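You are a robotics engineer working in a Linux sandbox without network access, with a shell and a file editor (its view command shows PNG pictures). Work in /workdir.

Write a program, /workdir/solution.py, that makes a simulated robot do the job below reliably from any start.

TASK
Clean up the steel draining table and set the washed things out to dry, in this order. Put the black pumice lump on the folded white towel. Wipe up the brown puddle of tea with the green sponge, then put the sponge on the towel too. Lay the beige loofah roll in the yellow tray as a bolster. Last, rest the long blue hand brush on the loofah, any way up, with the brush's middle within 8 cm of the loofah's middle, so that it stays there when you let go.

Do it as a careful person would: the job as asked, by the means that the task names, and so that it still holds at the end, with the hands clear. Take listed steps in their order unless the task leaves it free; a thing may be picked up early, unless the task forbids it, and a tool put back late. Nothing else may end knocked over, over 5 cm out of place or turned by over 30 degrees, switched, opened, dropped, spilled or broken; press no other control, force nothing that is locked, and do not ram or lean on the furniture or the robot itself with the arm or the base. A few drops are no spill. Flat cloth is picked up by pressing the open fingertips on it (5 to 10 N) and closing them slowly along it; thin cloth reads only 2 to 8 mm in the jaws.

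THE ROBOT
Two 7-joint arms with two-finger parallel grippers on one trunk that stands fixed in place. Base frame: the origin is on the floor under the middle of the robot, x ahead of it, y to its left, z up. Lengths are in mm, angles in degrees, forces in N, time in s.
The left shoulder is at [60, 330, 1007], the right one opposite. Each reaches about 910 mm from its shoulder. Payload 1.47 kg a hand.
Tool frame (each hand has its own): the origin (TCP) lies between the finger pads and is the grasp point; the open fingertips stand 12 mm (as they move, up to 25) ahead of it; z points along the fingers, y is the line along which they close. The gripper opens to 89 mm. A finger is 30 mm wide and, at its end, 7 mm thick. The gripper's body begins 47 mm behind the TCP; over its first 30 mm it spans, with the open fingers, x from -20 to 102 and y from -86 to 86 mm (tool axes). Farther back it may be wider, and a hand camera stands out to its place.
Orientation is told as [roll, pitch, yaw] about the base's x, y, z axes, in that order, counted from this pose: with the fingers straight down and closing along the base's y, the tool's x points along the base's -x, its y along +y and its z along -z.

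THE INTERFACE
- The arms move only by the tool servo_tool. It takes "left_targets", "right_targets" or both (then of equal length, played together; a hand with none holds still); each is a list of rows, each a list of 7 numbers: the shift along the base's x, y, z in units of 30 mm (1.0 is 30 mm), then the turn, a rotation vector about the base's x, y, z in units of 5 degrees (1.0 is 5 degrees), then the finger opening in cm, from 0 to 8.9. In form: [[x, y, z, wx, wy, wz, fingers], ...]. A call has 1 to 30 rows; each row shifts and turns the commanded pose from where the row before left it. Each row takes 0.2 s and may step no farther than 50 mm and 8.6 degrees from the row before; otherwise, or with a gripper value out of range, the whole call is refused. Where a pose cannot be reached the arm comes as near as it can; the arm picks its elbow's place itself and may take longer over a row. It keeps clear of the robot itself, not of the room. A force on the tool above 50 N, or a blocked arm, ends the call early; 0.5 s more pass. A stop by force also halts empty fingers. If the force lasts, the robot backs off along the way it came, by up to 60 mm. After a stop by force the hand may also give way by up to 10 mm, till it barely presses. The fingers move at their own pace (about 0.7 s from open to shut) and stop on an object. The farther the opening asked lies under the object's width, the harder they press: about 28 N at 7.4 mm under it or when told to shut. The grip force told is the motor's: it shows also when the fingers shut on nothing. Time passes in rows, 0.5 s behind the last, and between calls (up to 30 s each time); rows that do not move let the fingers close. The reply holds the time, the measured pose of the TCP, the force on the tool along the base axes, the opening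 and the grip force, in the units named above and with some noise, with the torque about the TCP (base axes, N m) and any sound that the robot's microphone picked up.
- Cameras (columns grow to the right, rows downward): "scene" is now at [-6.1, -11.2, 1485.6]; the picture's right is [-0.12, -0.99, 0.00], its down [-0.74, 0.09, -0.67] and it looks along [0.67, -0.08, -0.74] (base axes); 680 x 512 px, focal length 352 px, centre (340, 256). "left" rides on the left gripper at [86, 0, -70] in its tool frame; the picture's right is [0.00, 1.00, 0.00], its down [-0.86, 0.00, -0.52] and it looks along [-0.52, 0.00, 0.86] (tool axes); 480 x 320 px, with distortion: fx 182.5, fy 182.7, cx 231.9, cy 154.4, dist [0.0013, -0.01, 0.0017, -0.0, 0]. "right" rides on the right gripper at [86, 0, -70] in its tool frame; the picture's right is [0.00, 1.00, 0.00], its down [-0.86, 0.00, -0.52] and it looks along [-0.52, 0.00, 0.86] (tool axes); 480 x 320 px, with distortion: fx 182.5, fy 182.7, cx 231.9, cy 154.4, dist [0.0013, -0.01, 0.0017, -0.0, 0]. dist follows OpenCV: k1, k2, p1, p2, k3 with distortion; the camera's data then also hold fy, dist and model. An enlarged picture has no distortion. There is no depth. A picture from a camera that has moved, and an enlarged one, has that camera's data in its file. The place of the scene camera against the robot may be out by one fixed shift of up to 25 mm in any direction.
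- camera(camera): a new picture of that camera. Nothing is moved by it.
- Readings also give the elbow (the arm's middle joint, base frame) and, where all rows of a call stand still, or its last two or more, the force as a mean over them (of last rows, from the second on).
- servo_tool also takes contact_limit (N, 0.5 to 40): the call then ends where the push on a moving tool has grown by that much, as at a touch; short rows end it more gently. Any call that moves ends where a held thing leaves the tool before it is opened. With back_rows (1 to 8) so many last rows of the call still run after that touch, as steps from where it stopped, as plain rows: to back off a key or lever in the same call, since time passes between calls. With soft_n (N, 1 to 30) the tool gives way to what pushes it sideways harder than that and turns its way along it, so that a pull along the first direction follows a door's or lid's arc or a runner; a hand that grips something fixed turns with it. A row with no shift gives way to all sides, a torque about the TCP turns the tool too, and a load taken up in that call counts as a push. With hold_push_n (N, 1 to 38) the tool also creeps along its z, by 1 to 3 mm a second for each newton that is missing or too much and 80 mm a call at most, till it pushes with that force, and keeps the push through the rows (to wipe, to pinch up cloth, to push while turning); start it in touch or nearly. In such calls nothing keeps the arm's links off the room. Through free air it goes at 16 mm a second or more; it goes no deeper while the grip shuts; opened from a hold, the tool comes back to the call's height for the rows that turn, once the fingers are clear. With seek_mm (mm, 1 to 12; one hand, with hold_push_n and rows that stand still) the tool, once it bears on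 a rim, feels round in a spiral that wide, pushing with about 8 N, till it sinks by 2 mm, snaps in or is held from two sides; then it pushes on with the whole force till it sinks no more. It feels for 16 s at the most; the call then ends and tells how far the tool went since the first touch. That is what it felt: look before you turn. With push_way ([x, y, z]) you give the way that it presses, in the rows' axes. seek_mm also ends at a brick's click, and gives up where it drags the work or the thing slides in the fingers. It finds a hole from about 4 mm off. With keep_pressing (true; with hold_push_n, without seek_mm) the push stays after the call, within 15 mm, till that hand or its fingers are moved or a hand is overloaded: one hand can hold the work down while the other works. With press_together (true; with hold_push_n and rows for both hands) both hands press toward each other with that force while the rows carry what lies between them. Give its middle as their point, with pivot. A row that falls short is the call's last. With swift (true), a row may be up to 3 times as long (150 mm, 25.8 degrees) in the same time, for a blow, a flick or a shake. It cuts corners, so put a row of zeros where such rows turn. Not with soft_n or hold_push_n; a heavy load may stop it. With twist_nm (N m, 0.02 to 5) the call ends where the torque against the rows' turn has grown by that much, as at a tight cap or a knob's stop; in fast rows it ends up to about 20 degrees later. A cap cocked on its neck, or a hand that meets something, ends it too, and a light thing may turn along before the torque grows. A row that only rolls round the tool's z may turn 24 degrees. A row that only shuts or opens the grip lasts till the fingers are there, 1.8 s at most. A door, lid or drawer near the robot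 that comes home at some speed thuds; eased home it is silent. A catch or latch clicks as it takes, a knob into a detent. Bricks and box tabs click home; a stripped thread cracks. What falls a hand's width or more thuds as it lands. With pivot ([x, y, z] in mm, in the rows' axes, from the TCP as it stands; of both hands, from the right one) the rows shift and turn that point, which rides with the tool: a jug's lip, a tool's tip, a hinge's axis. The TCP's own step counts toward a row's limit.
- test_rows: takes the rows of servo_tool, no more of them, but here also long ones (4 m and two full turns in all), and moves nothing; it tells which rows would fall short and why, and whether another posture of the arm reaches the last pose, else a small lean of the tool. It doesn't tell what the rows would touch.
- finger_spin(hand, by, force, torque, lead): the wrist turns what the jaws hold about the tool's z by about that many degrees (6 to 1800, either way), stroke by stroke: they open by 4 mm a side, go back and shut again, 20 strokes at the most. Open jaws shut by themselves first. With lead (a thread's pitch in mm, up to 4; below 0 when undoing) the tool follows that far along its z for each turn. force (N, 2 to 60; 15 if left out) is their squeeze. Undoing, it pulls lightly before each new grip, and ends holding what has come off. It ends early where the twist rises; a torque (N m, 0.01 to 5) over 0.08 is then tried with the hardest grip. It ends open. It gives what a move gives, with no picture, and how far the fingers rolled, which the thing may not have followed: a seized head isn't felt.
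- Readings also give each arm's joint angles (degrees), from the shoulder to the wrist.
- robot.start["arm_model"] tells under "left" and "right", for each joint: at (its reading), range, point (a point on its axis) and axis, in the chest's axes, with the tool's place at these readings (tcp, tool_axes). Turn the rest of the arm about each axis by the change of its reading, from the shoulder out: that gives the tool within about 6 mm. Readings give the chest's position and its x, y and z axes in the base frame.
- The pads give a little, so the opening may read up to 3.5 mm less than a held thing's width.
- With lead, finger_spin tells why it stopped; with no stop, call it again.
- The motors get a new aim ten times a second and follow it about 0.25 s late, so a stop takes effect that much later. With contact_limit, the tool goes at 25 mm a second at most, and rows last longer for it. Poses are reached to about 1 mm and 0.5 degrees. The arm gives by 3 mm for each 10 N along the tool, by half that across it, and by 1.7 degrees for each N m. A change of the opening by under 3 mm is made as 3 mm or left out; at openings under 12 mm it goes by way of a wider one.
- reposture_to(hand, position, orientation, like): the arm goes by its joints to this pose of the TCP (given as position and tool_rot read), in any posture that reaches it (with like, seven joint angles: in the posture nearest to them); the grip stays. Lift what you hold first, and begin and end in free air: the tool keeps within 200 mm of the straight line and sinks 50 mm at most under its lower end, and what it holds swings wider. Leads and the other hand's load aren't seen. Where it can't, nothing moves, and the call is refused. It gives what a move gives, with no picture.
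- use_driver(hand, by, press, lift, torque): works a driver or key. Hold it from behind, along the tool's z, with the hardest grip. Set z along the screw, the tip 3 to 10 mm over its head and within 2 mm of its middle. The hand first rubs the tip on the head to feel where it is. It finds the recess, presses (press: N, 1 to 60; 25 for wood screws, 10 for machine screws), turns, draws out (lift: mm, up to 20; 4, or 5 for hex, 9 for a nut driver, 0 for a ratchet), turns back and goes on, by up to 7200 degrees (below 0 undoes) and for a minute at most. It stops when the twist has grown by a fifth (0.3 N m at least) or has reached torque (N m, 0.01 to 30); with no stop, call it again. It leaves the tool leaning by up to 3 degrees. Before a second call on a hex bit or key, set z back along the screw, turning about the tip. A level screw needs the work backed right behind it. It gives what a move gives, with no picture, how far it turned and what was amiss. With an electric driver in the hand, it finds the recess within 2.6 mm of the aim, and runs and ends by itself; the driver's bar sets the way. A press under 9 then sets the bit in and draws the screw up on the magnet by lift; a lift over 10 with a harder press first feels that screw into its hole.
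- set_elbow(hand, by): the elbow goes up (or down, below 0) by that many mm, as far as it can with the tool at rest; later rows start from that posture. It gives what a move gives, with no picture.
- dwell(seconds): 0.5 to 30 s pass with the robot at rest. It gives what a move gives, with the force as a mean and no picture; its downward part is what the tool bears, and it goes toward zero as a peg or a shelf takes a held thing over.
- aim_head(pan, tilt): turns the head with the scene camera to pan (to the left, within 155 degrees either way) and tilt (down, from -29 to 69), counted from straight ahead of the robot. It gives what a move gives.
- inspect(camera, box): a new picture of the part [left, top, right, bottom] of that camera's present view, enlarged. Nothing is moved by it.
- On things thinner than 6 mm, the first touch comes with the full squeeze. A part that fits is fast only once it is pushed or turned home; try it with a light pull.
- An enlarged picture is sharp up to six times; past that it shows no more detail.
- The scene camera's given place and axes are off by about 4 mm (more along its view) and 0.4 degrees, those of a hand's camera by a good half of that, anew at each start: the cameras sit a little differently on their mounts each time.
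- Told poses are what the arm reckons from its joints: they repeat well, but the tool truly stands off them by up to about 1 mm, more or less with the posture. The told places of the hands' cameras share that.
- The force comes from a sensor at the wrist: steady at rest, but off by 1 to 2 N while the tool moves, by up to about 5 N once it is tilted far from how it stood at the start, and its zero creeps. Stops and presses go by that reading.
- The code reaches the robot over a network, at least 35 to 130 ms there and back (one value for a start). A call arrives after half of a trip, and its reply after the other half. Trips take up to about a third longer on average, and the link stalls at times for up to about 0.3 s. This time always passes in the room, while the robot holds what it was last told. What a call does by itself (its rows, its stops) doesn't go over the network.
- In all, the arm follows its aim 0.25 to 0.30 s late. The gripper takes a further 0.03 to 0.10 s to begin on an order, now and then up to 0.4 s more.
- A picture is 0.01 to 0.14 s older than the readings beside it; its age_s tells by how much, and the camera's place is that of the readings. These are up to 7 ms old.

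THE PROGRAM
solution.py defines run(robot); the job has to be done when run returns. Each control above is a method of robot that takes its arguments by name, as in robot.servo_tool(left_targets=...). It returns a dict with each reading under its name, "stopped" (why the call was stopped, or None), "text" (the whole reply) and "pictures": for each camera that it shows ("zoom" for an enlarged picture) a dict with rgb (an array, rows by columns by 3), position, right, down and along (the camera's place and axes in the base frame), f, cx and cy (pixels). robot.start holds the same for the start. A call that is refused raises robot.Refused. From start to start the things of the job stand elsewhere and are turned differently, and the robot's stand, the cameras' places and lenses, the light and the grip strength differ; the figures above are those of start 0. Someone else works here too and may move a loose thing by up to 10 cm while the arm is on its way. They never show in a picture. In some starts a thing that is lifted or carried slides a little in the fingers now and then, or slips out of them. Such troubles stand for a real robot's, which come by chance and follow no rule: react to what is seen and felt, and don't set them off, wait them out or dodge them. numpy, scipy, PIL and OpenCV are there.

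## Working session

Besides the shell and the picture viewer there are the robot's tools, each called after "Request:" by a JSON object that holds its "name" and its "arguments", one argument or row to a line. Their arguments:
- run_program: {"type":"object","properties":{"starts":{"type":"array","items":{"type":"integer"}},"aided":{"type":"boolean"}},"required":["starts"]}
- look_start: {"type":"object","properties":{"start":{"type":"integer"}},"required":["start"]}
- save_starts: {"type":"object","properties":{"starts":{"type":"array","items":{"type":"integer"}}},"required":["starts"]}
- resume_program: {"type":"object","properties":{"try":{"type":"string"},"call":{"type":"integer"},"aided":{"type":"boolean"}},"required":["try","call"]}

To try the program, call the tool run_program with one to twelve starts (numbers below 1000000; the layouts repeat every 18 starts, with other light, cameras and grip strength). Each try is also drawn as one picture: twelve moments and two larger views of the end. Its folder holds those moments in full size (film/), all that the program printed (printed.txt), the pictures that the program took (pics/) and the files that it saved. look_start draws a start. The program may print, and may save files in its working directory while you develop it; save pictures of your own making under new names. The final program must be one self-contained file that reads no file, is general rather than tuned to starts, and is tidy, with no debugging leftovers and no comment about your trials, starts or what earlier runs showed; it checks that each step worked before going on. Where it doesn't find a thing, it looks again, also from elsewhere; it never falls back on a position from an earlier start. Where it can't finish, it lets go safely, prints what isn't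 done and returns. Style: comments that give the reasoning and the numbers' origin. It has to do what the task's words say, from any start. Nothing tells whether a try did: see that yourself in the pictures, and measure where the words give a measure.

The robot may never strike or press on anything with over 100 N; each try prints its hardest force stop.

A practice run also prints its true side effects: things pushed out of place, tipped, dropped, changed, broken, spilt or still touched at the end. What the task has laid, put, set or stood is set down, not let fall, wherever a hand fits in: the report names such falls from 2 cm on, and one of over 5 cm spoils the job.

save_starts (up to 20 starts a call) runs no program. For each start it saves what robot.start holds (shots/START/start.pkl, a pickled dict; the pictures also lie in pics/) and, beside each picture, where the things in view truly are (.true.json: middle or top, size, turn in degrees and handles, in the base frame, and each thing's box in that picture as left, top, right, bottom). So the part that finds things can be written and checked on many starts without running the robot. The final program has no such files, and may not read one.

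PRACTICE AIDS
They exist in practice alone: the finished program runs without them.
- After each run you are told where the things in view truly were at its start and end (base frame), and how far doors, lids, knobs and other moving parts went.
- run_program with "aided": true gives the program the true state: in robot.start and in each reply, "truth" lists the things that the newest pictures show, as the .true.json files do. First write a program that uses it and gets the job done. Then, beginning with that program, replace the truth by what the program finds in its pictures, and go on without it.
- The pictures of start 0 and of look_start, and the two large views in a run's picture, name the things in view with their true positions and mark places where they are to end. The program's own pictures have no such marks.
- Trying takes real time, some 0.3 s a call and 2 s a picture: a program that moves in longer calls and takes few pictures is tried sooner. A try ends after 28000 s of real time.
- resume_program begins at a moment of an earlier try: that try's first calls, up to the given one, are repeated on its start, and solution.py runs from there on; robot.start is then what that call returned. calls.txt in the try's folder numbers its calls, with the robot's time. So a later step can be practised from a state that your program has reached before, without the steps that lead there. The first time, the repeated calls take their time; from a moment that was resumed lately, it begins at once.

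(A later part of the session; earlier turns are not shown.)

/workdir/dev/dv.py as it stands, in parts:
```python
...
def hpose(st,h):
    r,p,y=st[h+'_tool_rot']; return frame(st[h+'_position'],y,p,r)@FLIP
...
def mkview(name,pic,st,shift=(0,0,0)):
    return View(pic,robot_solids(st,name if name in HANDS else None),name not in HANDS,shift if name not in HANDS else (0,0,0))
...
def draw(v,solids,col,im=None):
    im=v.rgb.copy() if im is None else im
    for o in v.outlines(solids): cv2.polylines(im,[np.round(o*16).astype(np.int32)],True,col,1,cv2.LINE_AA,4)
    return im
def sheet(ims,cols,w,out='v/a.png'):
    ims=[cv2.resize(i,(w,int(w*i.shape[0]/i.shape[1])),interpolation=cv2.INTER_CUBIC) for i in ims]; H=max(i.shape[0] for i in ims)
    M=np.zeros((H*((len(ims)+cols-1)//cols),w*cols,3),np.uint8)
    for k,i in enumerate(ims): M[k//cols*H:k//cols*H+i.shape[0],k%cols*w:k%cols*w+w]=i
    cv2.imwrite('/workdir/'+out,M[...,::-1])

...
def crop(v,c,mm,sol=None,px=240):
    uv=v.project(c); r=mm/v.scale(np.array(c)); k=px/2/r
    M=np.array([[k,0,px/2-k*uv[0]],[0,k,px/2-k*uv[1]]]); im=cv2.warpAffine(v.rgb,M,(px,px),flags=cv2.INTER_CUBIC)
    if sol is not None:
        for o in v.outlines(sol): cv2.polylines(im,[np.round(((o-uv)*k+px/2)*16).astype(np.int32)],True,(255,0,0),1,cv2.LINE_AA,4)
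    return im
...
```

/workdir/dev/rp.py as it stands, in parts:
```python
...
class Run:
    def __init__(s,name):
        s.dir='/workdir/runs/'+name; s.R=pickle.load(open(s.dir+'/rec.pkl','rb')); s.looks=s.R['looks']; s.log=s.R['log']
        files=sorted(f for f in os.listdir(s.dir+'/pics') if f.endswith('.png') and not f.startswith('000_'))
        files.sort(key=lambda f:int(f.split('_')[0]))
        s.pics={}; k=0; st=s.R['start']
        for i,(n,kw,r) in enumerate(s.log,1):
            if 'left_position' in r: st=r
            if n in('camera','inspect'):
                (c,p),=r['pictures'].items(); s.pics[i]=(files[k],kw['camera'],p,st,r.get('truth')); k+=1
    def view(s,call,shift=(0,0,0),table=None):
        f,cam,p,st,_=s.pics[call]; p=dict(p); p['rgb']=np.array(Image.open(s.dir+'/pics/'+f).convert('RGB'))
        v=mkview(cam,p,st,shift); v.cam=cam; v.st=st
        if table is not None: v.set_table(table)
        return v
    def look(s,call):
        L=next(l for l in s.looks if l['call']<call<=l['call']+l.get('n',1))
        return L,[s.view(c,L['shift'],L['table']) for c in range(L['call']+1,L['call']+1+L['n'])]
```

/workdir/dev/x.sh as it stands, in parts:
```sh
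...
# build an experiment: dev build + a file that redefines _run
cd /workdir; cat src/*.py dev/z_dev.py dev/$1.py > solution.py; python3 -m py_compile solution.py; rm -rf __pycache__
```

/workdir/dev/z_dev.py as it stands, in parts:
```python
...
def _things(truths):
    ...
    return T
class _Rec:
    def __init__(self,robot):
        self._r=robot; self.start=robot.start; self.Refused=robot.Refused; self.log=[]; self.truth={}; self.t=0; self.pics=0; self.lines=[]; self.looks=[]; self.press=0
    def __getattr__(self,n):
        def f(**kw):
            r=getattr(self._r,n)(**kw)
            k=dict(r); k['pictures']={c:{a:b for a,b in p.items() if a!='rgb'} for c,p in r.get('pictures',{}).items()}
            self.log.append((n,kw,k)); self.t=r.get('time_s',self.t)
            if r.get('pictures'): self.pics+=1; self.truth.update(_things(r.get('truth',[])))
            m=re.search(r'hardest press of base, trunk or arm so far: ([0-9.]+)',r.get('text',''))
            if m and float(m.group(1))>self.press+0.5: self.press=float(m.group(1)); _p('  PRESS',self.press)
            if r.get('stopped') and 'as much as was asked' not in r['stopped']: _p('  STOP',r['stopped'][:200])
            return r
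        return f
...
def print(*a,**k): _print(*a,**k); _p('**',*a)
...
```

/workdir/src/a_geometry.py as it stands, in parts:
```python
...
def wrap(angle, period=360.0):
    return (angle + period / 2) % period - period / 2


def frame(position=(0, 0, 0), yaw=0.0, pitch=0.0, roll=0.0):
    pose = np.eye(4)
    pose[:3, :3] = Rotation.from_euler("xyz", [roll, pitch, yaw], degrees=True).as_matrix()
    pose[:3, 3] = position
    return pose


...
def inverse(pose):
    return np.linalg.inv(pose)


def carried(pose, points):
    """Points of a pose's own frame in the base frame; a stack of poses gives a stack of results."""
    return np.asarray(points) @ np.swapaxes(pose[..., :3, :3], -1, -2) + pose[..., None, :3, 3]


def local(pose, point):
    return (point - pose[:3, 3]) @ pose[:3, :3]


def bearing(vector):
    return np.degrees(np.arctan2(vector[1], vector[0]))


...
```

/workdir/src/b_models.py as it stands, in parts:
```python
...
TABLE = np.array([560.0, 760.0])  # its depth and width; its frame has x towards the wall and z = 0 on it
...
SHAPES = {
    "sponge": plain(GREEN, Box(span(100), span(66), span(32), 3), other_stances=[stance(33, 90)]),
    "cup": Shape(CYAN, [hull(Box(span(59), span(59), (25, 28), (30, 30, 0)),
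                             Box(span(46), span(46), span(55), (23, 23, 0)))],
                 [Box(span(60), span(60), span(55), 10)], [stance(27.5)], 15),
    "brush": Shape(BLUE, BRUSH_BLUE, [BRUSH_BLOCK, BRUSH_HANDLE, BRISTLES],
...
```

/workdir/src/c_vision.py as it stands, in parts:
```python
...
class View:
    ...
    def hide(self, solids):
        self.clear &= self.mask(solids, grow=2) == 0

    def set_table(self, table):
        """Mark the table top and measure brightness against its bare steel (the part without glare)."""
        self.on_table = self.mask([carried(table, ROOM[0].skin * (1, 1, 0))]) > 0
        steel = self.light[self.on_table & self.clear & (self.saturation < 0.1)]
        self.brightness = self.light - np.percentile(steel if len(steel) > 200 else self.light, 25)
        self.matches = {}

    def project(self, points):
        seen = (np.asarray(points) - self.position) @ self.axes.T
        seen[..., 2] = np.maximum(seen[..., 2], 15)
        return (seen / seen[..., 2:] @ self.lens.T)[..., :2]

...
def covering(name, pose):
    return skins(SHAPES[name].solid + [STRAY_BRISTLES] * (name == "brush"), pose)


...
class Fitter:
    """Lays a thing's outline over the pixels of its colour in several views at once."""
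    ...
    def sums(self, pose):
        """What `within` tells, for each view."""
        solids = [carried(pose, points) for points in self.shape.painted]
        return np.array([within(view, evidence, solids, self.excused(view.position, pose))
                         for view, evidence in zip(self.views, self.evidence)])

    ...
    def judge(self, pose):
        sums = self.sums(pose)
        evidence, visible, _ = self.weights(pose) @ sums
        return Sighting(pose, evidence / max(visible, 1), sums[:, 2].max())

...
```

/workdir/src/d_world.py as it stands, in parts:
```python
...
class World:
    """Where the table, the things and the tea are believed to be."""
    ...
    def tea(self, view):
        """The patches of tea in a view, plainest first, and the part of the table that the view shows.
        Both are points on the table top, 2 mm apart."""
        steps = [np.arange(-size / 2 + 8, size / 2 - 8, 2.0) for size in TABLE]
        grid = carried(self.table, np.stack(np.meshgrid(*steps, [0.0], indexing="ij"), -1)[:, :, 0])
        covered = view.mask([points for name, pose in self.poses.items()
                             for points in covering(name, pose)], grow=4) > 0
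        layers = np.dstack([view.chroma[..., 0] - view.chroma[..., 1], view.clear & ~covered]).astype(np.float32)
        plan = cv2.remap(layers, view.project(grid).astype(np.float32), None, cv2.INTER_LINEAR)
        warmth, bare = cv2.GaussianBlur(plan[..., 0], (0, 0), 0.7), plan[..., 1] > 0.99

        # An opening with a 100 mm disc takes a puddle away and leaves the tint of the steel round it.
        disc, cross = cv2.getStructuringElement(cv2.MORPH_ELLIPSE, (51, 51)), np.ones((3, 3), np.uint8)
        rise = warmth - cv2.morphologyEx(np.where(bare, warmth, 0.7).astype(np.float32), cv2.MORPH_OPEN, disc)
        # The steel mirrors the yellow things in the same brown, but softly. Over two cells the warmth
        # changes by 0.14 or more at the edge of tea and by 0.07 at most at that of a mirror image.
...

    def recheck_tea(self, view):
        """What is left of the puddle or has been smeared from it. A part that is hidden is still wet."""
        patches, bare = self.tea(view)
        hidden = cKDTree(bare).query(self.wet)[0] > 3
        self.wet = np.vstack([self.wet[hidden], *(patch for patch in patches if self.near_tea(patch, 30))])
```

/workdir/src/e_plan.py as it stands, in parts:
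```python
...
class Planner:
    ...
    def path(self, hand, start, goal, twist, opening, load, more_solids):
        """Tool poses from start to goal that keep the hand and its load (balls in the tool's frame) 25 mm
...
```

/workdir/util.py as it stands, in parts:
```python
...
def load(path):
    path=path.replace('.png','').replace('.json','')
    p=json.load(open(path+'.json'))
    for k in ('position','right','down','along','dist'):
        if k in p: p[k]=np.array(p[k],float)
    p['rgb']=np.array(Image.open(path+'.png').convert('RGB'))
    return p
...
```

View /workdir/v/a.png

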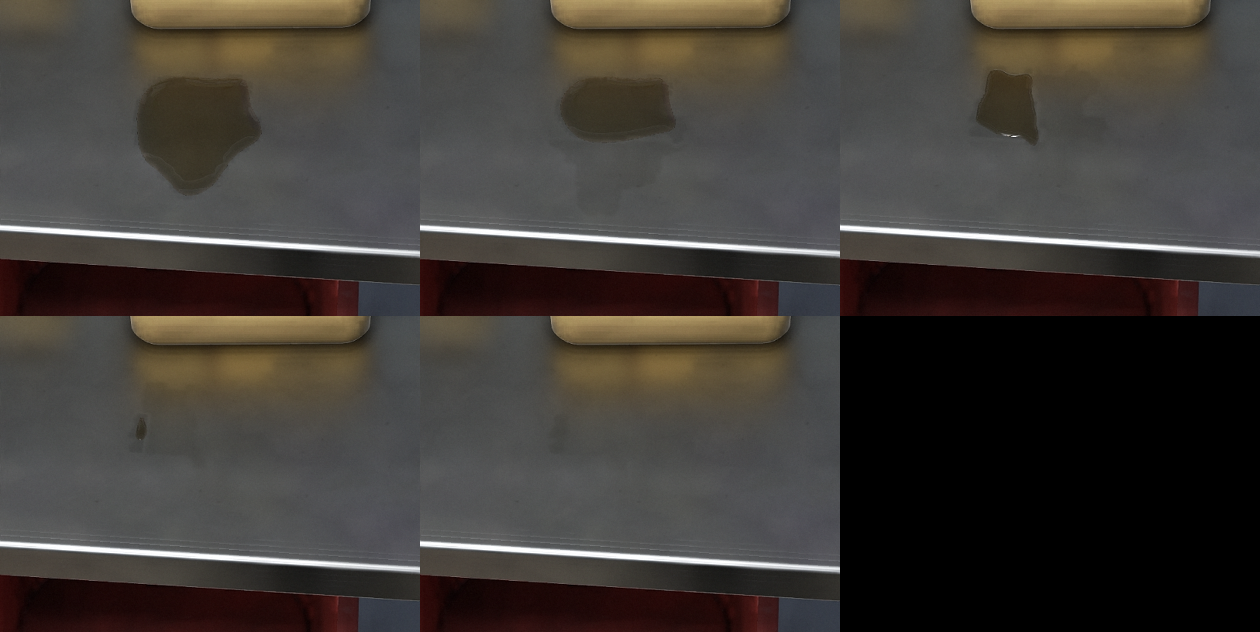

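```bash
cd /workdir && cat > dev/t23.py <<'E'
exec(open('/workdir/dev/rp.py').read())
import pickle
def cases():
    out=[]
    for d in sorted(glob.glob('/workdir/runs/04[0-2]_*'))+sorted(glob.glob('/workdir/runs/039*')):
        r=Run(os.path.basename(d)); calls=[int(l[1:4]) for l in open(r.dir+'/trace.txt') if ' tea ' in l and '**' not in l]
        for k,c in enumerate(calls[:4]):
            L=[l for l in r.looks if l['call']<=c][-1]; out.append((os.path.basename(d),c,k==0,r.view(c,L['shift'],L['table']),L))
    r0=Run('042_start57'); L=[l for l in r0.looks if l['call']<=54][-1]; r=Run('043_start57')
    for k,c in enumerate(r.pics): 
        f,cam,p,st,_=r.pics[c]; p=dict(p); p['rgb']=np.array(Image.open(r.dir+'/pics/'+f).convert('RGB'))
        v=mkview(cam,p,st,L['shift']); v.set_table(L['table']); out.append(('exp',k,k<8,v,L))
    return out
if __name__=='__main__':
  for n,c,true,v,L in cases():
    w=World(L['table']); w.poses=L['after']; res=[]
    steps = [np.arange(-size / 2 + 8, size / 2 - 8, 2.0) for size in TABLE]
    grid = carried(w.table, np.stack(np.meshgrid(*steps, [0.0], indexing="ij"), -1)[:, :, 0])
    light=cv2.remap(v.light,v.project(grid).astype(np.float32),None,cv2.INTER_LINEAR)
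    P,bare=w.tea(v)
    for p in P[:4]:
        ij=np.round((local(w.table,p)[:,:2]+TABLE/2-8)/2).astype(int); m=np.zeros(light.shape,np.uint8); m[tuple(ij.T)]=1
        k=np.ones((7,7),np.uint8); ring=(cv2.dilate(m,k)>0)&(m==0); inner=(m>0)&(cv2.erode(m,k)==0)
        res.append('%d:%.2f'%(len(p),np.median(light[ring])-np.median(light[inner])))
    print(n,c,'TRUE' if true else 'dry ',*res)
E
python3 dev/t23.py | awk '{printf "%s | ", $0; if (NR%2==0) print ""}'
```

```text
040_start10 13 TRUE 940:0.32 | 040_start10 65 dry  42:-0.03 | 
040_start14 9 TRUE 990:0.36 | 040_start14 50 dry  13:-0.02 | 
040_start2 9 TRUE 1080:0.34 59:-0.12 7:-0.00 | 040_start2 50 dry  44:-0.00 31:-0.04 | 
041_start36 9 TRUE 1055:0.37 | 041_start36 69 dry  296:-0.06 | 
041_start41 9 TRUE 1084:0.34 809:-0.21 | 041_start41 70 dry  180:-0.01 | 
041_start49 10 TRUE 1013:0.37 37:-0.06 185:0.08 | 041_start49 70 dry  57:-0.03 58:-0.01 | 
041_start64 11 TRUE 941:0.30 34:-0.29 52:-0.00 6:-0.01 | 041_start64 51 dry  99:-0.02 | 
042_start55 9 TRUE 1052:0.33 53:-0.25 50:-0.33 15:-0.14 | 042_start55 52 dry  233:-0.10 | 
042_start57 11 TRUE 944:0.33 11:-0.02 | 042_start57 54 dry  34:-0.00 59:-0.02 205:-0.13 | 
042_start57 63 dry  8:-0.05 21:-0.03 | 042_start57 76 dry  63:-0.03 | 
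042_start58 9 TRUE 1049:0.37 8:-0.02 | 042_start58 50 dry  20:0.01 6:0.00 | 
042_start60 11 TRUE 989:0.32 | 042_start60 52 dry  | 
042_start61 9 TRUE 939:0.31 176:0.65 | 042_start61 52 dry  67:-0.08 14:0.99 | 
042_start62 9 TRUE 952:0.32 11:0.03 192:0.73 226:0.17 | 042_start62 51 dry  75:0.74 15:-0.00 | 
042_start63 9 TRUE 1061:0.35 7:0.00 | 042_start63 50 dry  35:-0.04 7:-0.04 | 
042_start65 9 TRUE 1016:0.30 | 042_start65 50 dry  121:-0.03 109:-0.00 | 
042_start65 65 dry  66:0.01 199:0.03 | 042_start65 85 dry  58:0.01 188:0.03 | 
042_start66 9 TRUE 1043:0.37 34:-0.09 12:0.08 6:0.10 | 042_start66 50 dry  22:-0.04 10:-0.00 47:-0.01 | 
042_start69 9 TRUE 1043:0.37 48:0.33 | 042_start69 51 dry  449:-0.11 | 
042_start69 61 dry  111:-0.02 36:-0.27 58:-0.01 | 042_start69 81 dry  124:-0.03 96:-0.00 11:0.18 | 
042_start70 9 TRUE 917:0.34 | 042_start70 50 dry  19:-0.00 6:0.03 | 
042_start70 59 dry  12:-0.03 32:-0.03 463:-0.05 | 042_start70 68 dry  12:-0.03 42:-0.03 | 
042_start71 10 TRUE 1045:0.35 | 042_start71 52 dry  479:-0.11 | 
039_start10 13 TRUE 947:0.31 12:0.04 | 039_start10 58 dry  29:-0.03 | 
039_start14 9 TRUE 994:0.36 31:-0.13 10:-0.07 122:0.02 | 039_start14 50 dry  11:-0.04 | 
039_start2 9 TRUE 1085:0.35 28:-0.05 | 039_start2 50 dry  54:-0.01 8:-0.02 | 
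exp 0 TRUE 958:0.33 18:-0.01 14:-0.02 198:-0.13 | exp 1 TRUE 945:0.33 | 
exp 2 TRUE 666:0.30 25:0.00 198:-0.13 | exp 3 TRUE 515:0.29 49:-0.28 | 
exp 4 TRUE 366:0.35 15:-0.00 201:-0.13 | exp 5 TRUE 302:0.35 60:-0.30 | 
exp 6 TRUE 13:0.31 55:-0.00 16:-0.01 | exp 7 TRUE 13:0.25 30:-0.17 | 
exp 8 dry  60:-0.03 26:0.01 199:-0.13 | exp 9 dry  45:-0.22 | 
```

```bash
cd /workdir && python3 - <<'E'
import sys; sys.path.insert(0,'/workdir/dev'); from ed import sub
s=open('src/d_world.py').read()
a=s.index("        layers = np.dstack([view.chroma[..., 0]"); b=s.index("    def recheck_tea")
s=s[:a]+'''        layers = np.dstack([view.chroma[..., 0] - view.chroma[..., 1], view.light, view.clear & ~covered])
        plan = cv2.remap(layers.astype(np.float32), view.project(grid).astype(np.float32), None, cv2.INTER_LINEAR)
        warmth, light, bare = cv2.GaussianBlur(plan[..., 0], (0, 0), 0.7), plan[..., 1], plan[..., 2] > 0.99

        # An opening with a 100 mm disc takes a puddle away and leaves the tint of the steel round it.
        disc, square = cv2.getStructuringElement(cv2.MORPH_ELLIPSE, (51, 51)), np.ones((7, 7), np.uint8)
        rise = warmth - cv2.morphologyEx(np.where(bare, warmth, 0.7).astype(np.float32), cv2.MORPH_OPEN, disc)
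        patches = []
        for level in (0.09, 0.13, 0.18, 0.24):
            _, labels, stats, _ = cv2.connectedComponentsWithStats(((rise > level) & bare).astype(np.uint8))
            for label in np.flatnonzero(stats[1:, cv2.CC_STAT_AREA] >= 6) + 1:
                # The steel mirrors the yellow things in the same brown, but softly and no darker than
                # itself. Within 6 mm of its edge, tea makes it darker by about 0.33 (as a logarithm).
                patch = (labels == label).astype(np.uint8)
                outside, inside = cv2.dilate(patch, square) > patch, cv2.erode(patch, square) < patch
                step = np.median(light[outside]) - np.median(light[inside])
                if 0.15 < step < 0.55:
                    patches.append((step ** 2 * inside.sum(), patch > 0))
        taken, found = np.zeros_like(bare), []
        for _, patch in sorted(patches, key=lambda entry: -entry[0]):
            if not taken[patch].any():
                taken |= patch
                found.append(grid[patch])
        return found, grid[bare]

'''+s[b:]
open('src/d_world.py','w').write(s)
E
python3 dev/t23.py | awk '{printf "%s | ", $0; if (NR%3==0) print ""}' | sed 's/0[34][0-9]_start//g'; cat dev/t7.py | head -20
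```

```text
10 13 TRUE 1017:0.33 | 10 65 dry  | 14 9 TRUE 1116:0.37 | 
14 50 dry  | 2 9 TRUE 1201:0.35 | 2 50 dry  | 
36 9 TRUE 1121:0.37 | 36 69 dry  | 41 9 TRUE 1194:0.35 | 
41 70 dry  | 49 10 TRUE 1013:0.37 | 49 70 dry  | 
64 11 TRUE 1000:0.32 | 64 51 dry  | 55 9 TRUE 978:0.35 10:0.26 | 
55 52 dry  | 57 11 TRUE 1019:0.33 | 57 54 dry  | 
57 63 dry  | 57 76 dry  | 58 9 TRUE 1049:0.37 | 
58 50 dry  | 60 11 TRUE 1055:0.32 | 60 52 dry  | 
61 9 TRUE 939:0.31 | 61 52 dry  | 62 9 TRUE 1022:0.32 226:0.17 20:0.51 | 
62 51 dry  | 63 9 TRUE 1109:0.36 | 63 50 dry  | 
65 9 TRUE 1016:0.30 | 65 50 dry  | 65 65 dry  | 
65 85 dry  | 66 9 TRUE 1115:0.36 41:0.20 | 66 50 dry  | 
69 9 TRUE 1043:0.37 237:0.25 | 69 51 dry  | 69 61 dry  | 
69 81 dry  11:0.18 | 70 9 TRUE 991:0.34 | 70 50 dry  | 
70 59 dry  | 70 68 dry  | 71 10 TRUE 1115:0.36 | 
71 52 dry  | 10 13 TRUE 1015:0.33 | 10 58 dry  | 
14 9 TRUE 1113:0.37 18:0.18 | 14 50 dry  | 2 9 TRUE 1209:0.34 | 
2 50 dry  | exp 0 TRUE 1093:0.31 | exp 1 TRUE 1017:0.33 | 
exp 2 TRUE 666:0.30 | exp 3 TRUE 583:0.29 | exp 4 TRUE 366:0.35 | 
exp 5 TRUE 340:0.34 | exp 6 TRUE 20:0.26 | exp 7 TRUE 13:0.25 | 
exp 8 dry  | exp 9 dry  | exec(open('/workdir/dev/dv.py').read())
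for L in data.runs():
    T=data.alltruth(L); W=true_table(T)
    e=[e for e in L['log'] if e['name']=='zoom'][0]
    v=mkview('zoom',e['pic'],e['state']); v.set_table(W); v.position+=true_shift(v,T); v.set_table(W)
    w=World(W); w.update([v])
    found,bare=w.tea(v)
    print(L['name'],[(len(p),*local(W,p.mean(0))[:2].round().astype(int).tolist(),*np.ptp(local(W,p),axis=0)[:2].round().astype(int).tolist()) for p in found])
```

```bash
cd /workdir && sed -n '/route brush/,$p' runs/042_start63/trace.txt | cut -c1-190 | head -32; echo; sed -n '/route brush/,$p' runs/042_start55/trace.txt | cut -c1-190 | head -40
```

```text
[ 79 161.9] route brush 7.7 R[x75 w36 lean32 st552 tw-27 b73] meet(683,229,1105)-165 R[x75 w36 lean90 st519 tw-14 b44] L[x30 w36 lean90 st396 tw13 b66]
[ 85 176.8]   see 2 spo cup bru tra soa dis(-4,1,0|7) tow? loo pum(2,-8,-1|0)
[ 86 180.4]   fingers right 60 -> 60.0, 0.1 N (689,-64,1003)
[ 89 186.6]   fingers right 26 -> 36.0, 25.9 N (739,-71,919)
[ 90 188.9] route brush 5.4 R[x75 w36 lean32 st546 tw-26 b72] meet(683,229,1105)-165 R[x75 w36 lean90 st519 tw-14 b44] L[x30 w36 lean90 st396 tw13 b66]
[100 206.7]   see 1 spo cup bru#(1,-0,0|0) tra soa? dis?(-4,1,0|7) tow? loo pum?(2,-8,-1|0)
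[103 213.5]   fingers left 26 -> 36.0, 26.6 N (653,228,1104)
[104 215.0]   fingers right 69 -> 68.4, 0.1 N (616,191,1104)
[108 224.1] route brush 0.2 L[x30 w36 lean90 st397 tw13 b66] loofah L[x30 w36 lean27 st557 tw27 b82] (744,54,954)
[113 231.4]   slid 0.0 mm 10.8 deg
[113 231.4]   see 2 spo cup? bru#(-1,-1,-5|-0) tra? soa dis?(-4,1,0|7) tow? loo pum(6,-0,-1|0)
[116 236.2]   see 2 spo cup? bru#(-0,-0,-5|-0) tra soa dis?(-4,1,0|7) tow loo pum(6,-0,-1|0)
[116 236.2]   gauge along 1.5 lateral 0.3 yaw 0.1
[119 240.2]   see 2 spo cup? bru#(-0,-1,-5|-1) tra soa? dis?(-4,1,0|7) tow? loo pum(6,-0,-1|0)
[122 247.8]   touch gap 12.1
[123 250.6]   fingers left 76 -> 75.6, 0.2 N (715,52,970)
[126 253.2]   see 2 spo cup? bru->[758, 52, 951] tra soa? dis?(-4,1,0|7) tow? loo? pum(6,-0,-1|0)
[131 263.3]   see 1 spo cup bru? tra soa? dis(-4,0,0|7) tow? loo? pum(6,-0,-1|0)
[132 263.3]   see 1 spo cup bru(78,7,-57|-1) tra soa? dis(-4,0,0|7) tow? loo? pum(6,-0,-1|0)
[133 263.3]   see 1 spo cup bru(78,7,-57|-1) tra soa? dis(-4,0,0|7) tow? loo? pum(6,-0,-1|0)
[136 270.6]   see 2 spo cup bru(77,7,-57|-1) tra soa? dis(-4,0,0|7) tow? loo? pum(6,-0,-1|0)
[140 281.2]   see 2 spo cup bru(9,51,-57|0) tra soa? dis(-4,1,0|7) tow? loo? pum(7,-4,-1|0)
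[144 291.1]   see 2 spo cup bru(-16,-49,-57|1) tra soa? dis(-27,-6,0|13) tow? loo(-1,-1,3|-8) pum(7,-4,-1|0)
[144 291.1] route brush inf
[144 291.1] ** Trying again: no way was found to move the brush.
[146 291.1]   see 2 spo cup bru(-16,-49,-57|1) tra soa? dis(-38,-9,0|13) tow? loo(-1,-1,3|-8) pum(7,-4,-1|0)
[146 291.1] route brush inf
[146 291.1] ** Trying again: no way was found to move the brush.
[148 291.1]   see 2 spo cup bru(-16,-49,-57|1) tra soa? dis(-38,-9,0|13) tow? loo(-1,-1,3|-8) pum(7,-4,-1|0)
[148 291.1] route brush inf
[148 291.1] ** Trying again: no way was found to move the brush.
[150 291.1]   see 2 spo cup bru(-16,-49,-57|1) tra soa? dis(-38,-9,0|13) tow? loo(-1,-1,3|-8) pum(7,-4,-1|0)

[ 82 173.6] route brush 12.6 R[x99 w36 lean42 st616 tw69 b82] meet(684,-48,1105)-164 R[x99 w36 lean90 st369 tw-15 b62] L[x51 w36 lean90 st450 tw17 b44]
[ 88 190.9]   see 2 spo cup bru tra soa(6,-4,0|-1) dis tow(-2,-5,0|-1) loo(-1,-6,-0|0) pum
[ 89 194.2]   fingers right 70 -> 70.0, 0.1 N (786,-293,993)
[ 92 200.4]   fingers right 26 -> 36.0, 25.1 N (811,-234,919)
[ 93 202.7] route brush 5.7 R[x99 w36 lean42 st613 tw68 b82] meet(684,-48,1105)-164 R[x99 w36 lean90 st369 tw-15 b62] L[x51 w36 lean90 st450 tw17 b44]
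[ 99 216.1]   see 1 spo cup bru#(1,1,-1|-0) tra soa?(6,-4,0|-1) dis? tow(-2,-5,0|-1) loo(14,5,-0|0) pum
[102 223.0]   fingers left 26 -> 36.0, 26.3 N (633,-56,1104)
[103 224.2]   fingers right 69 -> 68.2, 0.1 N (593,-93,1104)
[107 233.6] route brush 2.2 L[x51 w36 lean90 st449 tw16 b44] loofah L[x51 w36 lean17 st605 tw-78 b103] (700,98,954)
[112 243.4]   see 2 spo cup bru#(-0,-1,2|0) tra soa(6,-4,0|-1) dis tow(-2,-5,0|-1) loo?(14,5,-0|0) pum
[115 247.6]   see 2 spo cup bru#(-0,-1,1|0) tra soa(6,-4,0|-1) dis tow(-2,-5,0|-1) loo(10,4,-0|-0) pum
[115 247.6]   gauge along -4.6 lateral 9.4 yaw -0.3
[118 249.9]   see 2 spo cup bru#(-0,-1,1|0) tra soa dis tow(-2,-5,0|-1) loo(10,4,-0|-0) pum
[121 257.3]   touch gap -0.0
[122 262.1]   fingers left 76 -> 75.9, 0.4 N (698,149,954)
[125 264.7]   see 2 spo cup bru(-19,18,26|-5)->[749, 103, 914] tra soa(5,-5,0|-1) dis tow(-2,-5,0|-1) loo(-2,-6,-0|1)->[658, 124, 895] pum
[125 264.7] route brush 2.2 L[x51 w36 lean17 st591 tw-81 b95] loofah L[x51 w36 lean17 st562 tw-75 b103] (656,86,954)
[128 270.1]   see 2 spo cup bru(-19,18,26|-5) tra soa dis tow(-2,-5,0|-1) loo(-2,-6,-0|2) pum
[129 273.6]   fingers left 60 -> 59.8, 0.1 N (716,198,1038)
[132 280.5]   STOP stopped in row 2 (left hand): the held thing left the tool; the commanded pose is now the measured one
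[132 280.5]   fingers left 26 -> 25.2, 0.5 N (731,172,949)
[133 281.7]   fingers left 60 -> 59.8, 0.0 N (731,172,948)
[134 284.3] ** Trying again: the left hand got no proper hold.
[136 284.3]   see 2 spo cup bru(-19,29,26|-5) tra soa(5,-5,0|0) dis tow(-2,-5,0|-1) loo(-2,-6,-0|2) pum
[136 284.3] route brush 2.6 L[x73 w36 lean26 st583 tw-86 b95] loofah L[x73 w36 lean27 st545 tw-77 b101] (655,85,954)
[139 289.1]   see 2 spo cup bru(-19,45,26|-5) tra soa(4,-5,0|-1) dis? tow(-2,-5,0|-1) loo pum
[140 292.6]   fingers left 70 -> 70.0, 0.1 N (717,245,1034)
[143 299.5] ** Trying again: stopped in row 11 (left hand): the force on the tool changed by as much as was asked; the commanded pose now lies on the row's line, as far along as the tool got
[145 299.5]   see 2 spo cup bru(-20,4,26|-5) tra soa(4,-5,0|-1) dis?(4,5,0|-0) tow(-2,-5,0|-1) loo pum
[145 299.5] route brush 2.9 L[x30 w36 lean26 st588 tw-81 b92] loofah L[x30 w36 lean27 st552 tw-76 b100] (654,93,954)
[148 304.6]   see 2 spo cup bru(-20,20,26|-4) tra soa dis tow(-2,-5,0|-1) loo(-2,-5,-0|3) pum
[148 304.6] route brush 3.5 L[x52 w36 lean19 st586 tw99 b94] loofah L[x52 w36 lean20 st555 tw106 b102] (655,86,954)
[152 315.5]   see 2 spo cup bru(-24,1,26|-4) tra soa(2,-6,0|4) dis tow(-2,-5,0|-1) loo(-5,6,-0|2) pum
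[153 319.1]   fingers left 60 -> 59.8, 0.1 N (716,204,1038)
[156 325.7]   STOP stopped in row 1 (left hand): the held thing left the tool; the commanded pose is now the measured one
[156 325.7]   fingers left 26 -> 25.9, 0.1 N (724,154,950)
[157 327.1]   fingers left 60 -> 59.8, 0.0 N (724,154,949)
[158 329.7] ** Trying again: the left hand got no proper hold.
[160 329.7]   see 2 spo cup bru(-22,-2,26|-4)->[742, 100, 914] tra soa(3,-6,0|4) dis tow(-2,-5,0|-1) loo(-4,9,-0|2) pum
[160 329.7] route brush 3.2 L[x30 w36 lean26 st577 tw-78 b92] loofah L[x30 w36 lean27 st548 tw-75 b100] (653,100,954)
```

```bash
cd /workdir && cat > dev/t24.py <<'E'
# overlay: believed (red) and true (green) outline of a thing in the views of some looks. args: name run:call ...
exec(open('/workdir/dev/rp.py').read())
ims=[]; name=sys.argv[1]
for n,c in [a.split(':') for a in sys.argv[2:]]:
    r=Run(n); L,V=r.look(int(c)); P=L['after'].get(name,L['poses'].get(name)); T=L['truth'][name]
    Q=frame(T[0],T[1]); 
    if L['held']:
        for v in V: v.hide(covering(L['held'],L['after'][L['held']]))
    F=Fitter(name,V,L['poses']); print(n,c,'belief',F.judge(P)[1:],F.sums(P)[:,2].round(2),'true',T,F.judge(Q)[1:])
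    for v,e in zip(V,F.evidence):
        im=v.rgb.copy(); im[~v.clear]//=2; im[e>0]=(im[e>0]*0.7+np.array([0,0,76])).astype(np.uint8)
        if name!='brush': draw(v,[carried(Q,p) for p in SHAPES[name].painted],(0,255,0),im)
        draw(v,[carried(P,p) for p in SHAPES[name].painted],(255,0,0),im)
        v.rgb=im; ims.append(crop(v,T[0],170,px=320))
sheet(ims,4,320)
E
python3 dev/t24.py loofah 042_start55:88 042_start55:99 042_start55:112 042_start55:115 042_start55:118; cp v/a.png v/b.png; python3 dev/t24.py brush 042_start63:119 042_start63:126 042_start63:131 042_start63:136 042_start55:125 042_start55:128
```

```text
042_start55 88 belief (np.float64(0.5569045167835439), np.float64(1.0)) [1.  0.2] true ([687.0, 125.0, 895.0], -92.0, 0) (np.float64(0.6025902887353227), np.float64(1.0))
042_start55 99 belief (np.float64(0.8693649772199632), np.float64(0.6552771884107407)) [0.66] true ([687.0, 125.0, 895.0], -92.0, 0) (np.float64(0.5484703181233266), np.float64(0.7899372093943562))
042_start55 112 belief (np.float64(0.3338970337155067), np.float64(0.601828473960441)) [0.6  0.25] true ([687.0, 125.0, 895.0], -92.0, 0) (np.float64(0.5341538639253488), np.float64(0.7528486554964086))
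042_start55 115 belief (np.float64(0.7063398303069373), np.float64(0.6572245809189711)) [0.66 0.  ] true ([687.0, 125.0, 895.0], -92.0, 0) (np.float64(0.4863881704149733), np.float64(0.758790203047191))
042_start55 118 belief (np.float64(0.7386754971451357), np.float64(1.0)) [1. 0.] true ([687.0, 125.0, 895.0], -92.0, 0) (np.float64(0.5763330096444677), np.float64(1.0))
042_start63 119 belief (np.float64(0.0), np.float64(0.0)) [0. 0.] true ([744.0, 55.0, 1013.0], -179.0, 175) (np.float64(-0.7842164085083686), np.float64(0.03920220869893323))
042_start63 126 belief (np.float64(0.5600449432224889), np.float64(0.9641975386478955)) [0.47 0.96] true ([758.0, 52.0, 951.0], 180.0, 178) (np.float64(-0.5754033463237002), np.float64(0.9019282911181626))
042_start63 131 belief (np.float64(0.044623671431902594), np.float64(0.9246586067461107)) [0.92] true ([758.0, 52.0, 951.0], 180.0, 178) (np.float64(-0.8192811005827143), np.float64(0.9649942976462113))
042_start63 136 belief (np.float64(0.8635872743187063), np.float64(0.8206107522092643)) [0.82 0.42] true ([758.0, 52.0, 951.0], 180.0, 178) (np.float64(-0.7472248308027511), np.float64(0.6820407609415103))
042_start55 125 belief (np.float64(0.9331076400753482), np.float64(0.9908980699255439)) [0.99 0.87] true ([749.0, 103.0, 914.0], 94.0, 90) (np.float64(-0.43617742300199236), np.float64(0.9889696447402049))
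042_start55 128 belief (np.float64(0.9371796325953141), np.float64(0.9908980699255439)) [0.99 0.74] true ([749.0, 103.0, 914.0], 94.0, 90) (np.float64(-0.4006723729525361), np.float64(0.9889696447402049))
```

View /workdir/v/b.png

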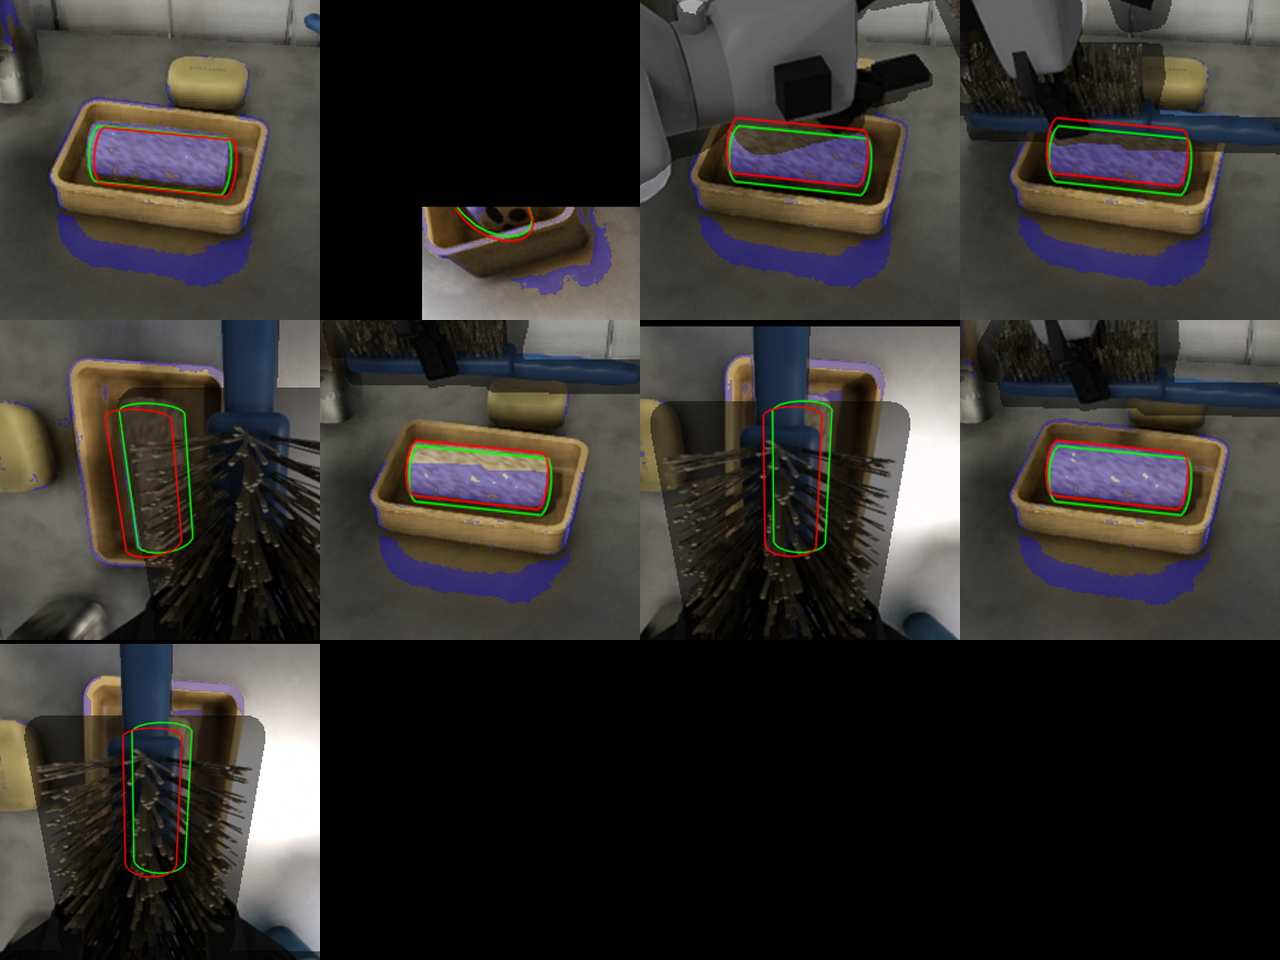

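View /workdir/v/a.png

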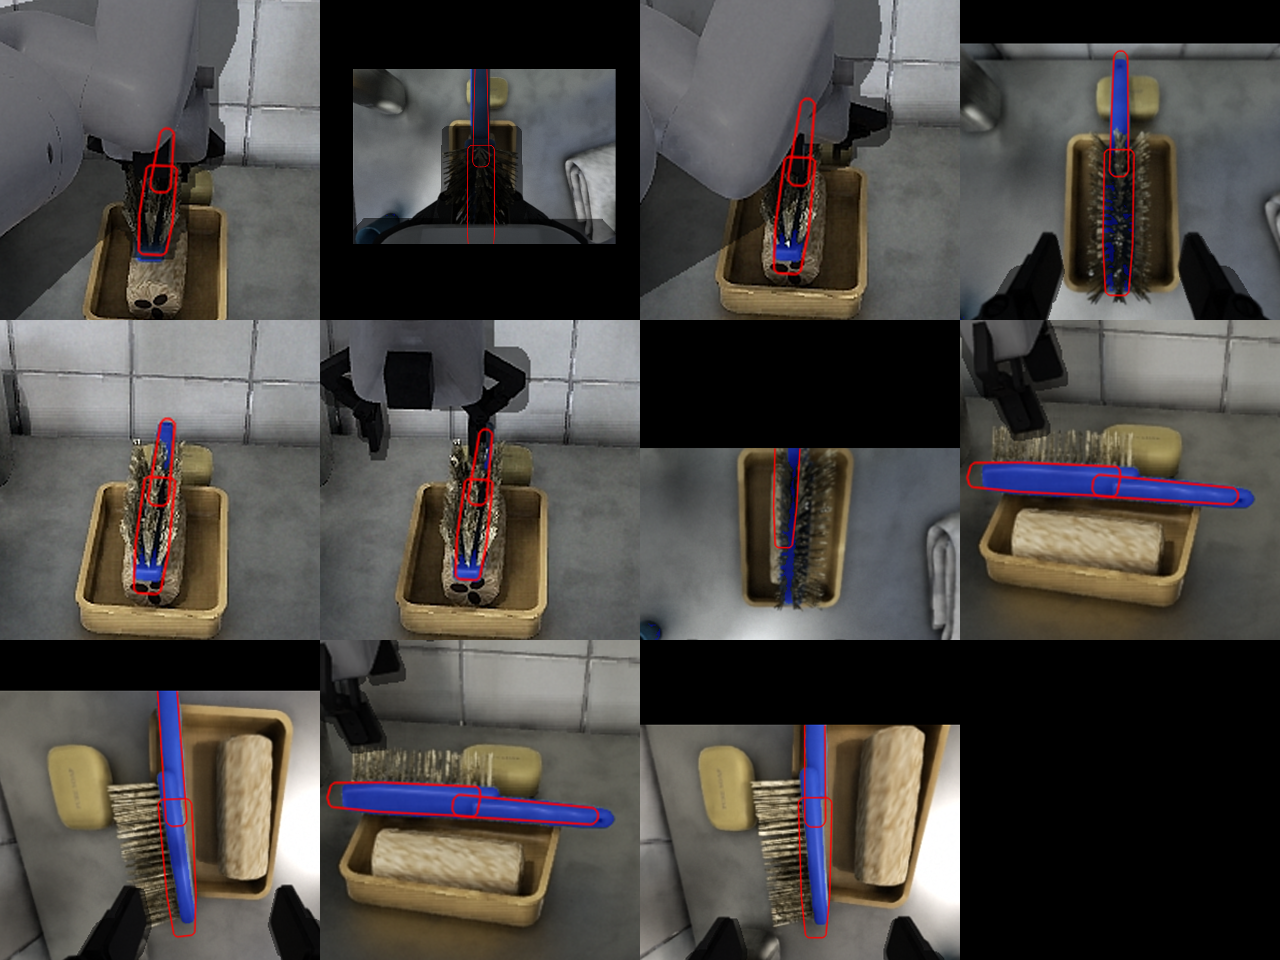

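```bash
cd /workdir && python3 - <<'E'
exec(open('/workdir/dev/rp.py').read())
for d in sorted(glob.glob('/workdir/runs/03[5-9]_*')+glob.glob('/workdir/runs/04[0-2]_*')):
    if not os.path.exists(d+'/rec.pkl'): continue
    R=pickle.load(open(d+'/rec.pkl','rb')); last={}; handled=set(); out=[]
    try: looks=R['looks']
    except Exception: continue
    prevheld=None
    for L in looks:
        if 'truth' not in L: continue
        if L['held']: handled.add(L['held'])
        for n,T in L['truth'].items():
            if n in last and np.abs(np.subtract(T[0],last[n])).max()>2 and n not in handled: out.append((L['call'],n,np.subtract(T[0],last[n]).round().tolist()))
            if n in last and np.abs(np.subtract(T[0],last[n])).max()>2 and n!=L['held']: handled.discard(n)
            last[n]=T[0]
    if out: print(os.path.basename(d),out[:5])
print('--- laid loofah: asked pose against truth (along, lateral, yaw)')
for d in sorted(glob.glob('/workdir/runs/04[0-2]_*')):
    R=pickle.load(open(d+'/rec.pkl','rb')); looks=R['looks']
    for a,b in zip(looks,looks[1:]):
        if a['held']=='loofah' and b['held'] is None and 'truth' in b:
            T=b['truth']['loofah']; Q=frame(T[0],T[1]); f=lambda P:'(%.1f %.1f %.1f)'%(*local(Q,P[:3,3])[:2],wrap(bearing(P[:3,0])-T[1],180))
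            later=[l for l in looks if l['call']>b['call'] and 'after' in l and 'loofah' in l['after']][:5]
            print(os.path.basename(d),'laid',f(b['poses']['loofah']),'look',f(b['after']['loofah']),'later',' '.join('%.0f'%local(Q,l['after']['loofah'][:3,3])[1] for l in later))
E
```

```text
035_start13 [(20, 'pumice', [11.0, 17.0, 0.0]), (44, 'pumice', [72.0, -234.0, 0.0])]
035_start5 [(20, 'pumice', [-9.0, 19.0, 0.0]), (42, 'pumice', [-1.0, 19.0, 0.0]), (42, 'cup', [8.0, 14.0, 0.0]), (81, 'pumice', [2.0, 19.0, 0.0]), (81, 'cup', [12.0, 16.0, 0.0])]
037_start16 [(17, 'pumice', [1.0, 0.0, 14.0]), (22, 'pumice', [0.0, -1.0, -14.0]), (30, 'pumice', [0.0, 1.0, 17.0]), (35, 'pumice', [0.0, -1.0, -17.0]), (43, 'pumice', [-1.0, 1.0, 15.0])]
042_start55 [(123, 'loofah', [-29.0, -1.0, 0.0]), (158, 'brush', [-6.0, -1.0, 0.0]), (173, 'brush', [-4.0, -1.0, 0.0]), (219, 'brush', [-5.0, 0.0, 0.0]), (266, 'brush', [-7.0, -3.0, 0.0])]
042_start61 [(132, 'loofah', [4.0, 2.0, 0.0])]
042_start63 [(70, 'dispenser', [0.0, -3.0, 0.0]), (124, 'loofah', [3.0, 0.0, 0.0])]
--- laid loofah: asked pose against truth (along, lateral, yaw)
040_start10 laid (0.5 -0.3 -0.2) look (4.5 0.2 -0.2) later 0 0 0 -2 -1
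040_start14 laid (-4.7 -0.1 -0.6) look (0.3 -0.7 -0.6) later 2 2 2 2 -2
040_start2 laid (-1.1 1.2 0.8) look (-1.1 3.2 0.8) later 3 3 3 3 3
041_start36 laid (-4.9 -0.6 -0.9) look (-0.4 -0.7 -0.9) later -1 -1 2 2 -1
041_start41 laid (-3.1 2.2 0.2) look (-2.1 0.7 0.2) later 1 1 1 1 1
041_start49 laid (-0.9 -0.6 0.6) look (-1.4 -1.1 1.0) later 8 8 -4 -4 -2
041_start64 laid (0.1 -0.7 1.5) look (2.0 1.3 1.1) later 1 1 1 1 1
042_start55 laid (0.8 -0.1 0.9) look (5.8 -1.0 0.1) later -1 14 14 9 9
042_start58 laid (0.4 1.7 0.1) look (2.4 1.2 0.1) later 1 1 1 1 2
042_start60 laid (5.2 1.3 -0.3) look (-3.3 -3.7 0.5) later -2 -2 -2 -2 0
042_start61 laid (-1.8 0.3 1.0) look (0.1 3.3 0.2) later 3 3 3 3 2
042_start62 laid (-4.7 0.2 0.3) look (-0.8 2.2 0.6) later -4 -4 -4 0 0
042_start63 laid (-0.9 -0.4 -0.3) look (1.1 2.1 0.1) later 3 3 0 0 0
042_start66 laid (3.0 0.1 0.3) look (0.5 4.1 0.3) later 4 4 2 4 5
042_start71 laid (-6.3 -1.0 0.3) look (-1.3 0.1 0.7) later 6 6 -6 -6 -2
```

```bash
cd /workdir && python3 - <<'E'
exec(open('/workdir/dev/rp.py').read())
import re
src=open('dev/z_dev.py').read(); exec(src[src.index('_KEY='):src.index('class _Rec')])
for d in sorted(glob.glob('/workdir/runs/03[9]_*')+glob.glob('/workdir/runs/04[0-2]_*')):
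    R=pickle.load(open(d+'/rec.pkl','rb')); S=_things(R['start'].get('truth',[])); out=[]
    for n,T in S.items():
        first=[L for L in R['looks'] if L['held']==n]; upto=first[0]['call'] if first else 999
        seq=[L['truth'][n][0] for L in R['looks'] if L['call']<upto and n in L.get('truth',{})]
        if seq and np.abs(np.subtract(seq,T[0])).max()>2: out.append((n,np.subtract(seq[-1],T[0]).round().tolist()))
    # true slides of held things: place in the tool frame from look to look
    sl=[]; prev=None
    for L in R['looks']:
        if L['held'] and 'truth' in L and L['held'] in L['truth']:
            Tl=hpose(L['state'],L['hold'][0]); p=local(Tl,np.array(L['truth'][L['held']][0])); e=inverse(L['hold'][1][0])[:3,3]
            if np.linalg.norm(p-e)>7 : sl.append('%s%d%s'%(L['held'][:2],L['call'],(p-e).round().astype(int).tolist()))
    print(os.path.basename(d),out,sl[:5])
E
```

```text
039_start10 [] ['sp43[3, 0, 7]', 'sp56[3, 0, 7]', 'sp59[3, 0, 7]']
039_start14 [] ['sp35[-1, 0, 7]', 'sp48[-1, 1, 7]', 'sp51[-1, 1, 8]', 'br102[-12, 0, -8]', 'br115[-12, 0, -7]']
039_start2 [] ['pu18[8, 1, 7]', 'sp35[-2, 1, 7]', 'sp48[0, 1, 8]', 'sp51[-2, 1, 9]', 'br113[-3, -1, 11]']
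040_start10 [] ['sp50[1, 0, 8]', 'sp63[1, 0, 8]', 'sp66[1, 0, 7]']
040_start14 [] ['sp35[0, 0, 9]', 'sp48[-1, 1, 8]', 'sp51[-1, 0, 9]', 'br99[6, -1, 4]', 'br111[-15, 0, 2]']
040_start2 [] ['pu18[7, 0, 4]', 'sp35[-2, 1, 9]', 'sp48[-1, 0, 8]', 'sp51[-2, 1, 10]', 'br115[5, -2, 26]']
041_start36 [] ['sp67[-2, -1, 7]', 'sp70[-1, -2, 7]']
041_start41 [] ['sp55[-2, 0, 7]', 'sp68[-2, 0, 7]', 'sp71[-2, -1, 7]']
041_start49 [] ['pu38[7, 1, 1]', 'sp55[3, 0, 6]', 'sp68[4, 0, 6]']
041_start64 [] ['sp41[0, 0, 9]', 'sp49[-1, 0, 9]', 'sp52[-1, -1, 9]', 'br121[3, 0, 11]', 'br124[3, 0, 11]']
042_start55 [] ['sp37[-1, -1, 8]', 'sp50[-1, 0, 8]', 'sp53[-1, 0, 8]']
042_start57 [] ['sp38[-2, 0, 8]', 'sp52[-2, -1, 8]', 'sp54[-2, -1, 7]', 'sp61[-2, -1, 7]', 'sp63[-3, 0, 7]']
042_start58 [] ['sp51[-2, -1, 7]']
042_start60 [] ['sp37[-5, 0, 8]', 'sp50[-5, 0, 8]', 'sp53[-5, 0, 8]']
042_start61 [] ['sp37[-5, -2, 7]', 'sp50[-6, -1, 7]', 'sp53[-6, 0, 7]', 'br122[5, 1, -8]', 'br125[4, 1, -7]']
042_start62 [] ['br114[3, 0, -10]', 'br117[2, 0, -8]']
042_start63 [] []
042_start65 [] ['sp35[-3, 0, 7]', 'sp48[-2, 0, 7]', 'sp50[-2, 0, 7]', 'sp63[-2, 0, 7]', 'sp65[-3, -1, 7]']
042_start66 [] ['pu18[6, -1, 5]', 'sp35[0, 0, 8]', 'sp48[0, 0, 8]', 'sp51[0, 0, 8]', 'br113[11, 0, -13]']
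042_start69 [] ['sp35[-1, 0, 9]', 'sp49[-1, 0, 8]', 'sp51[0, 0, 9]', 'sp59[-1, 0, 8]', 'sp61[-2, 0, 9]']
042_start70 [] ['sp35[-2, 0, 10]', 'sp48[-2, 0, 10]', 'sp50[-1, 0, 9]', 'sp57[-3, 0, 9]', 'sp59[-2, 1, 10]']
042_start71 [] []
```

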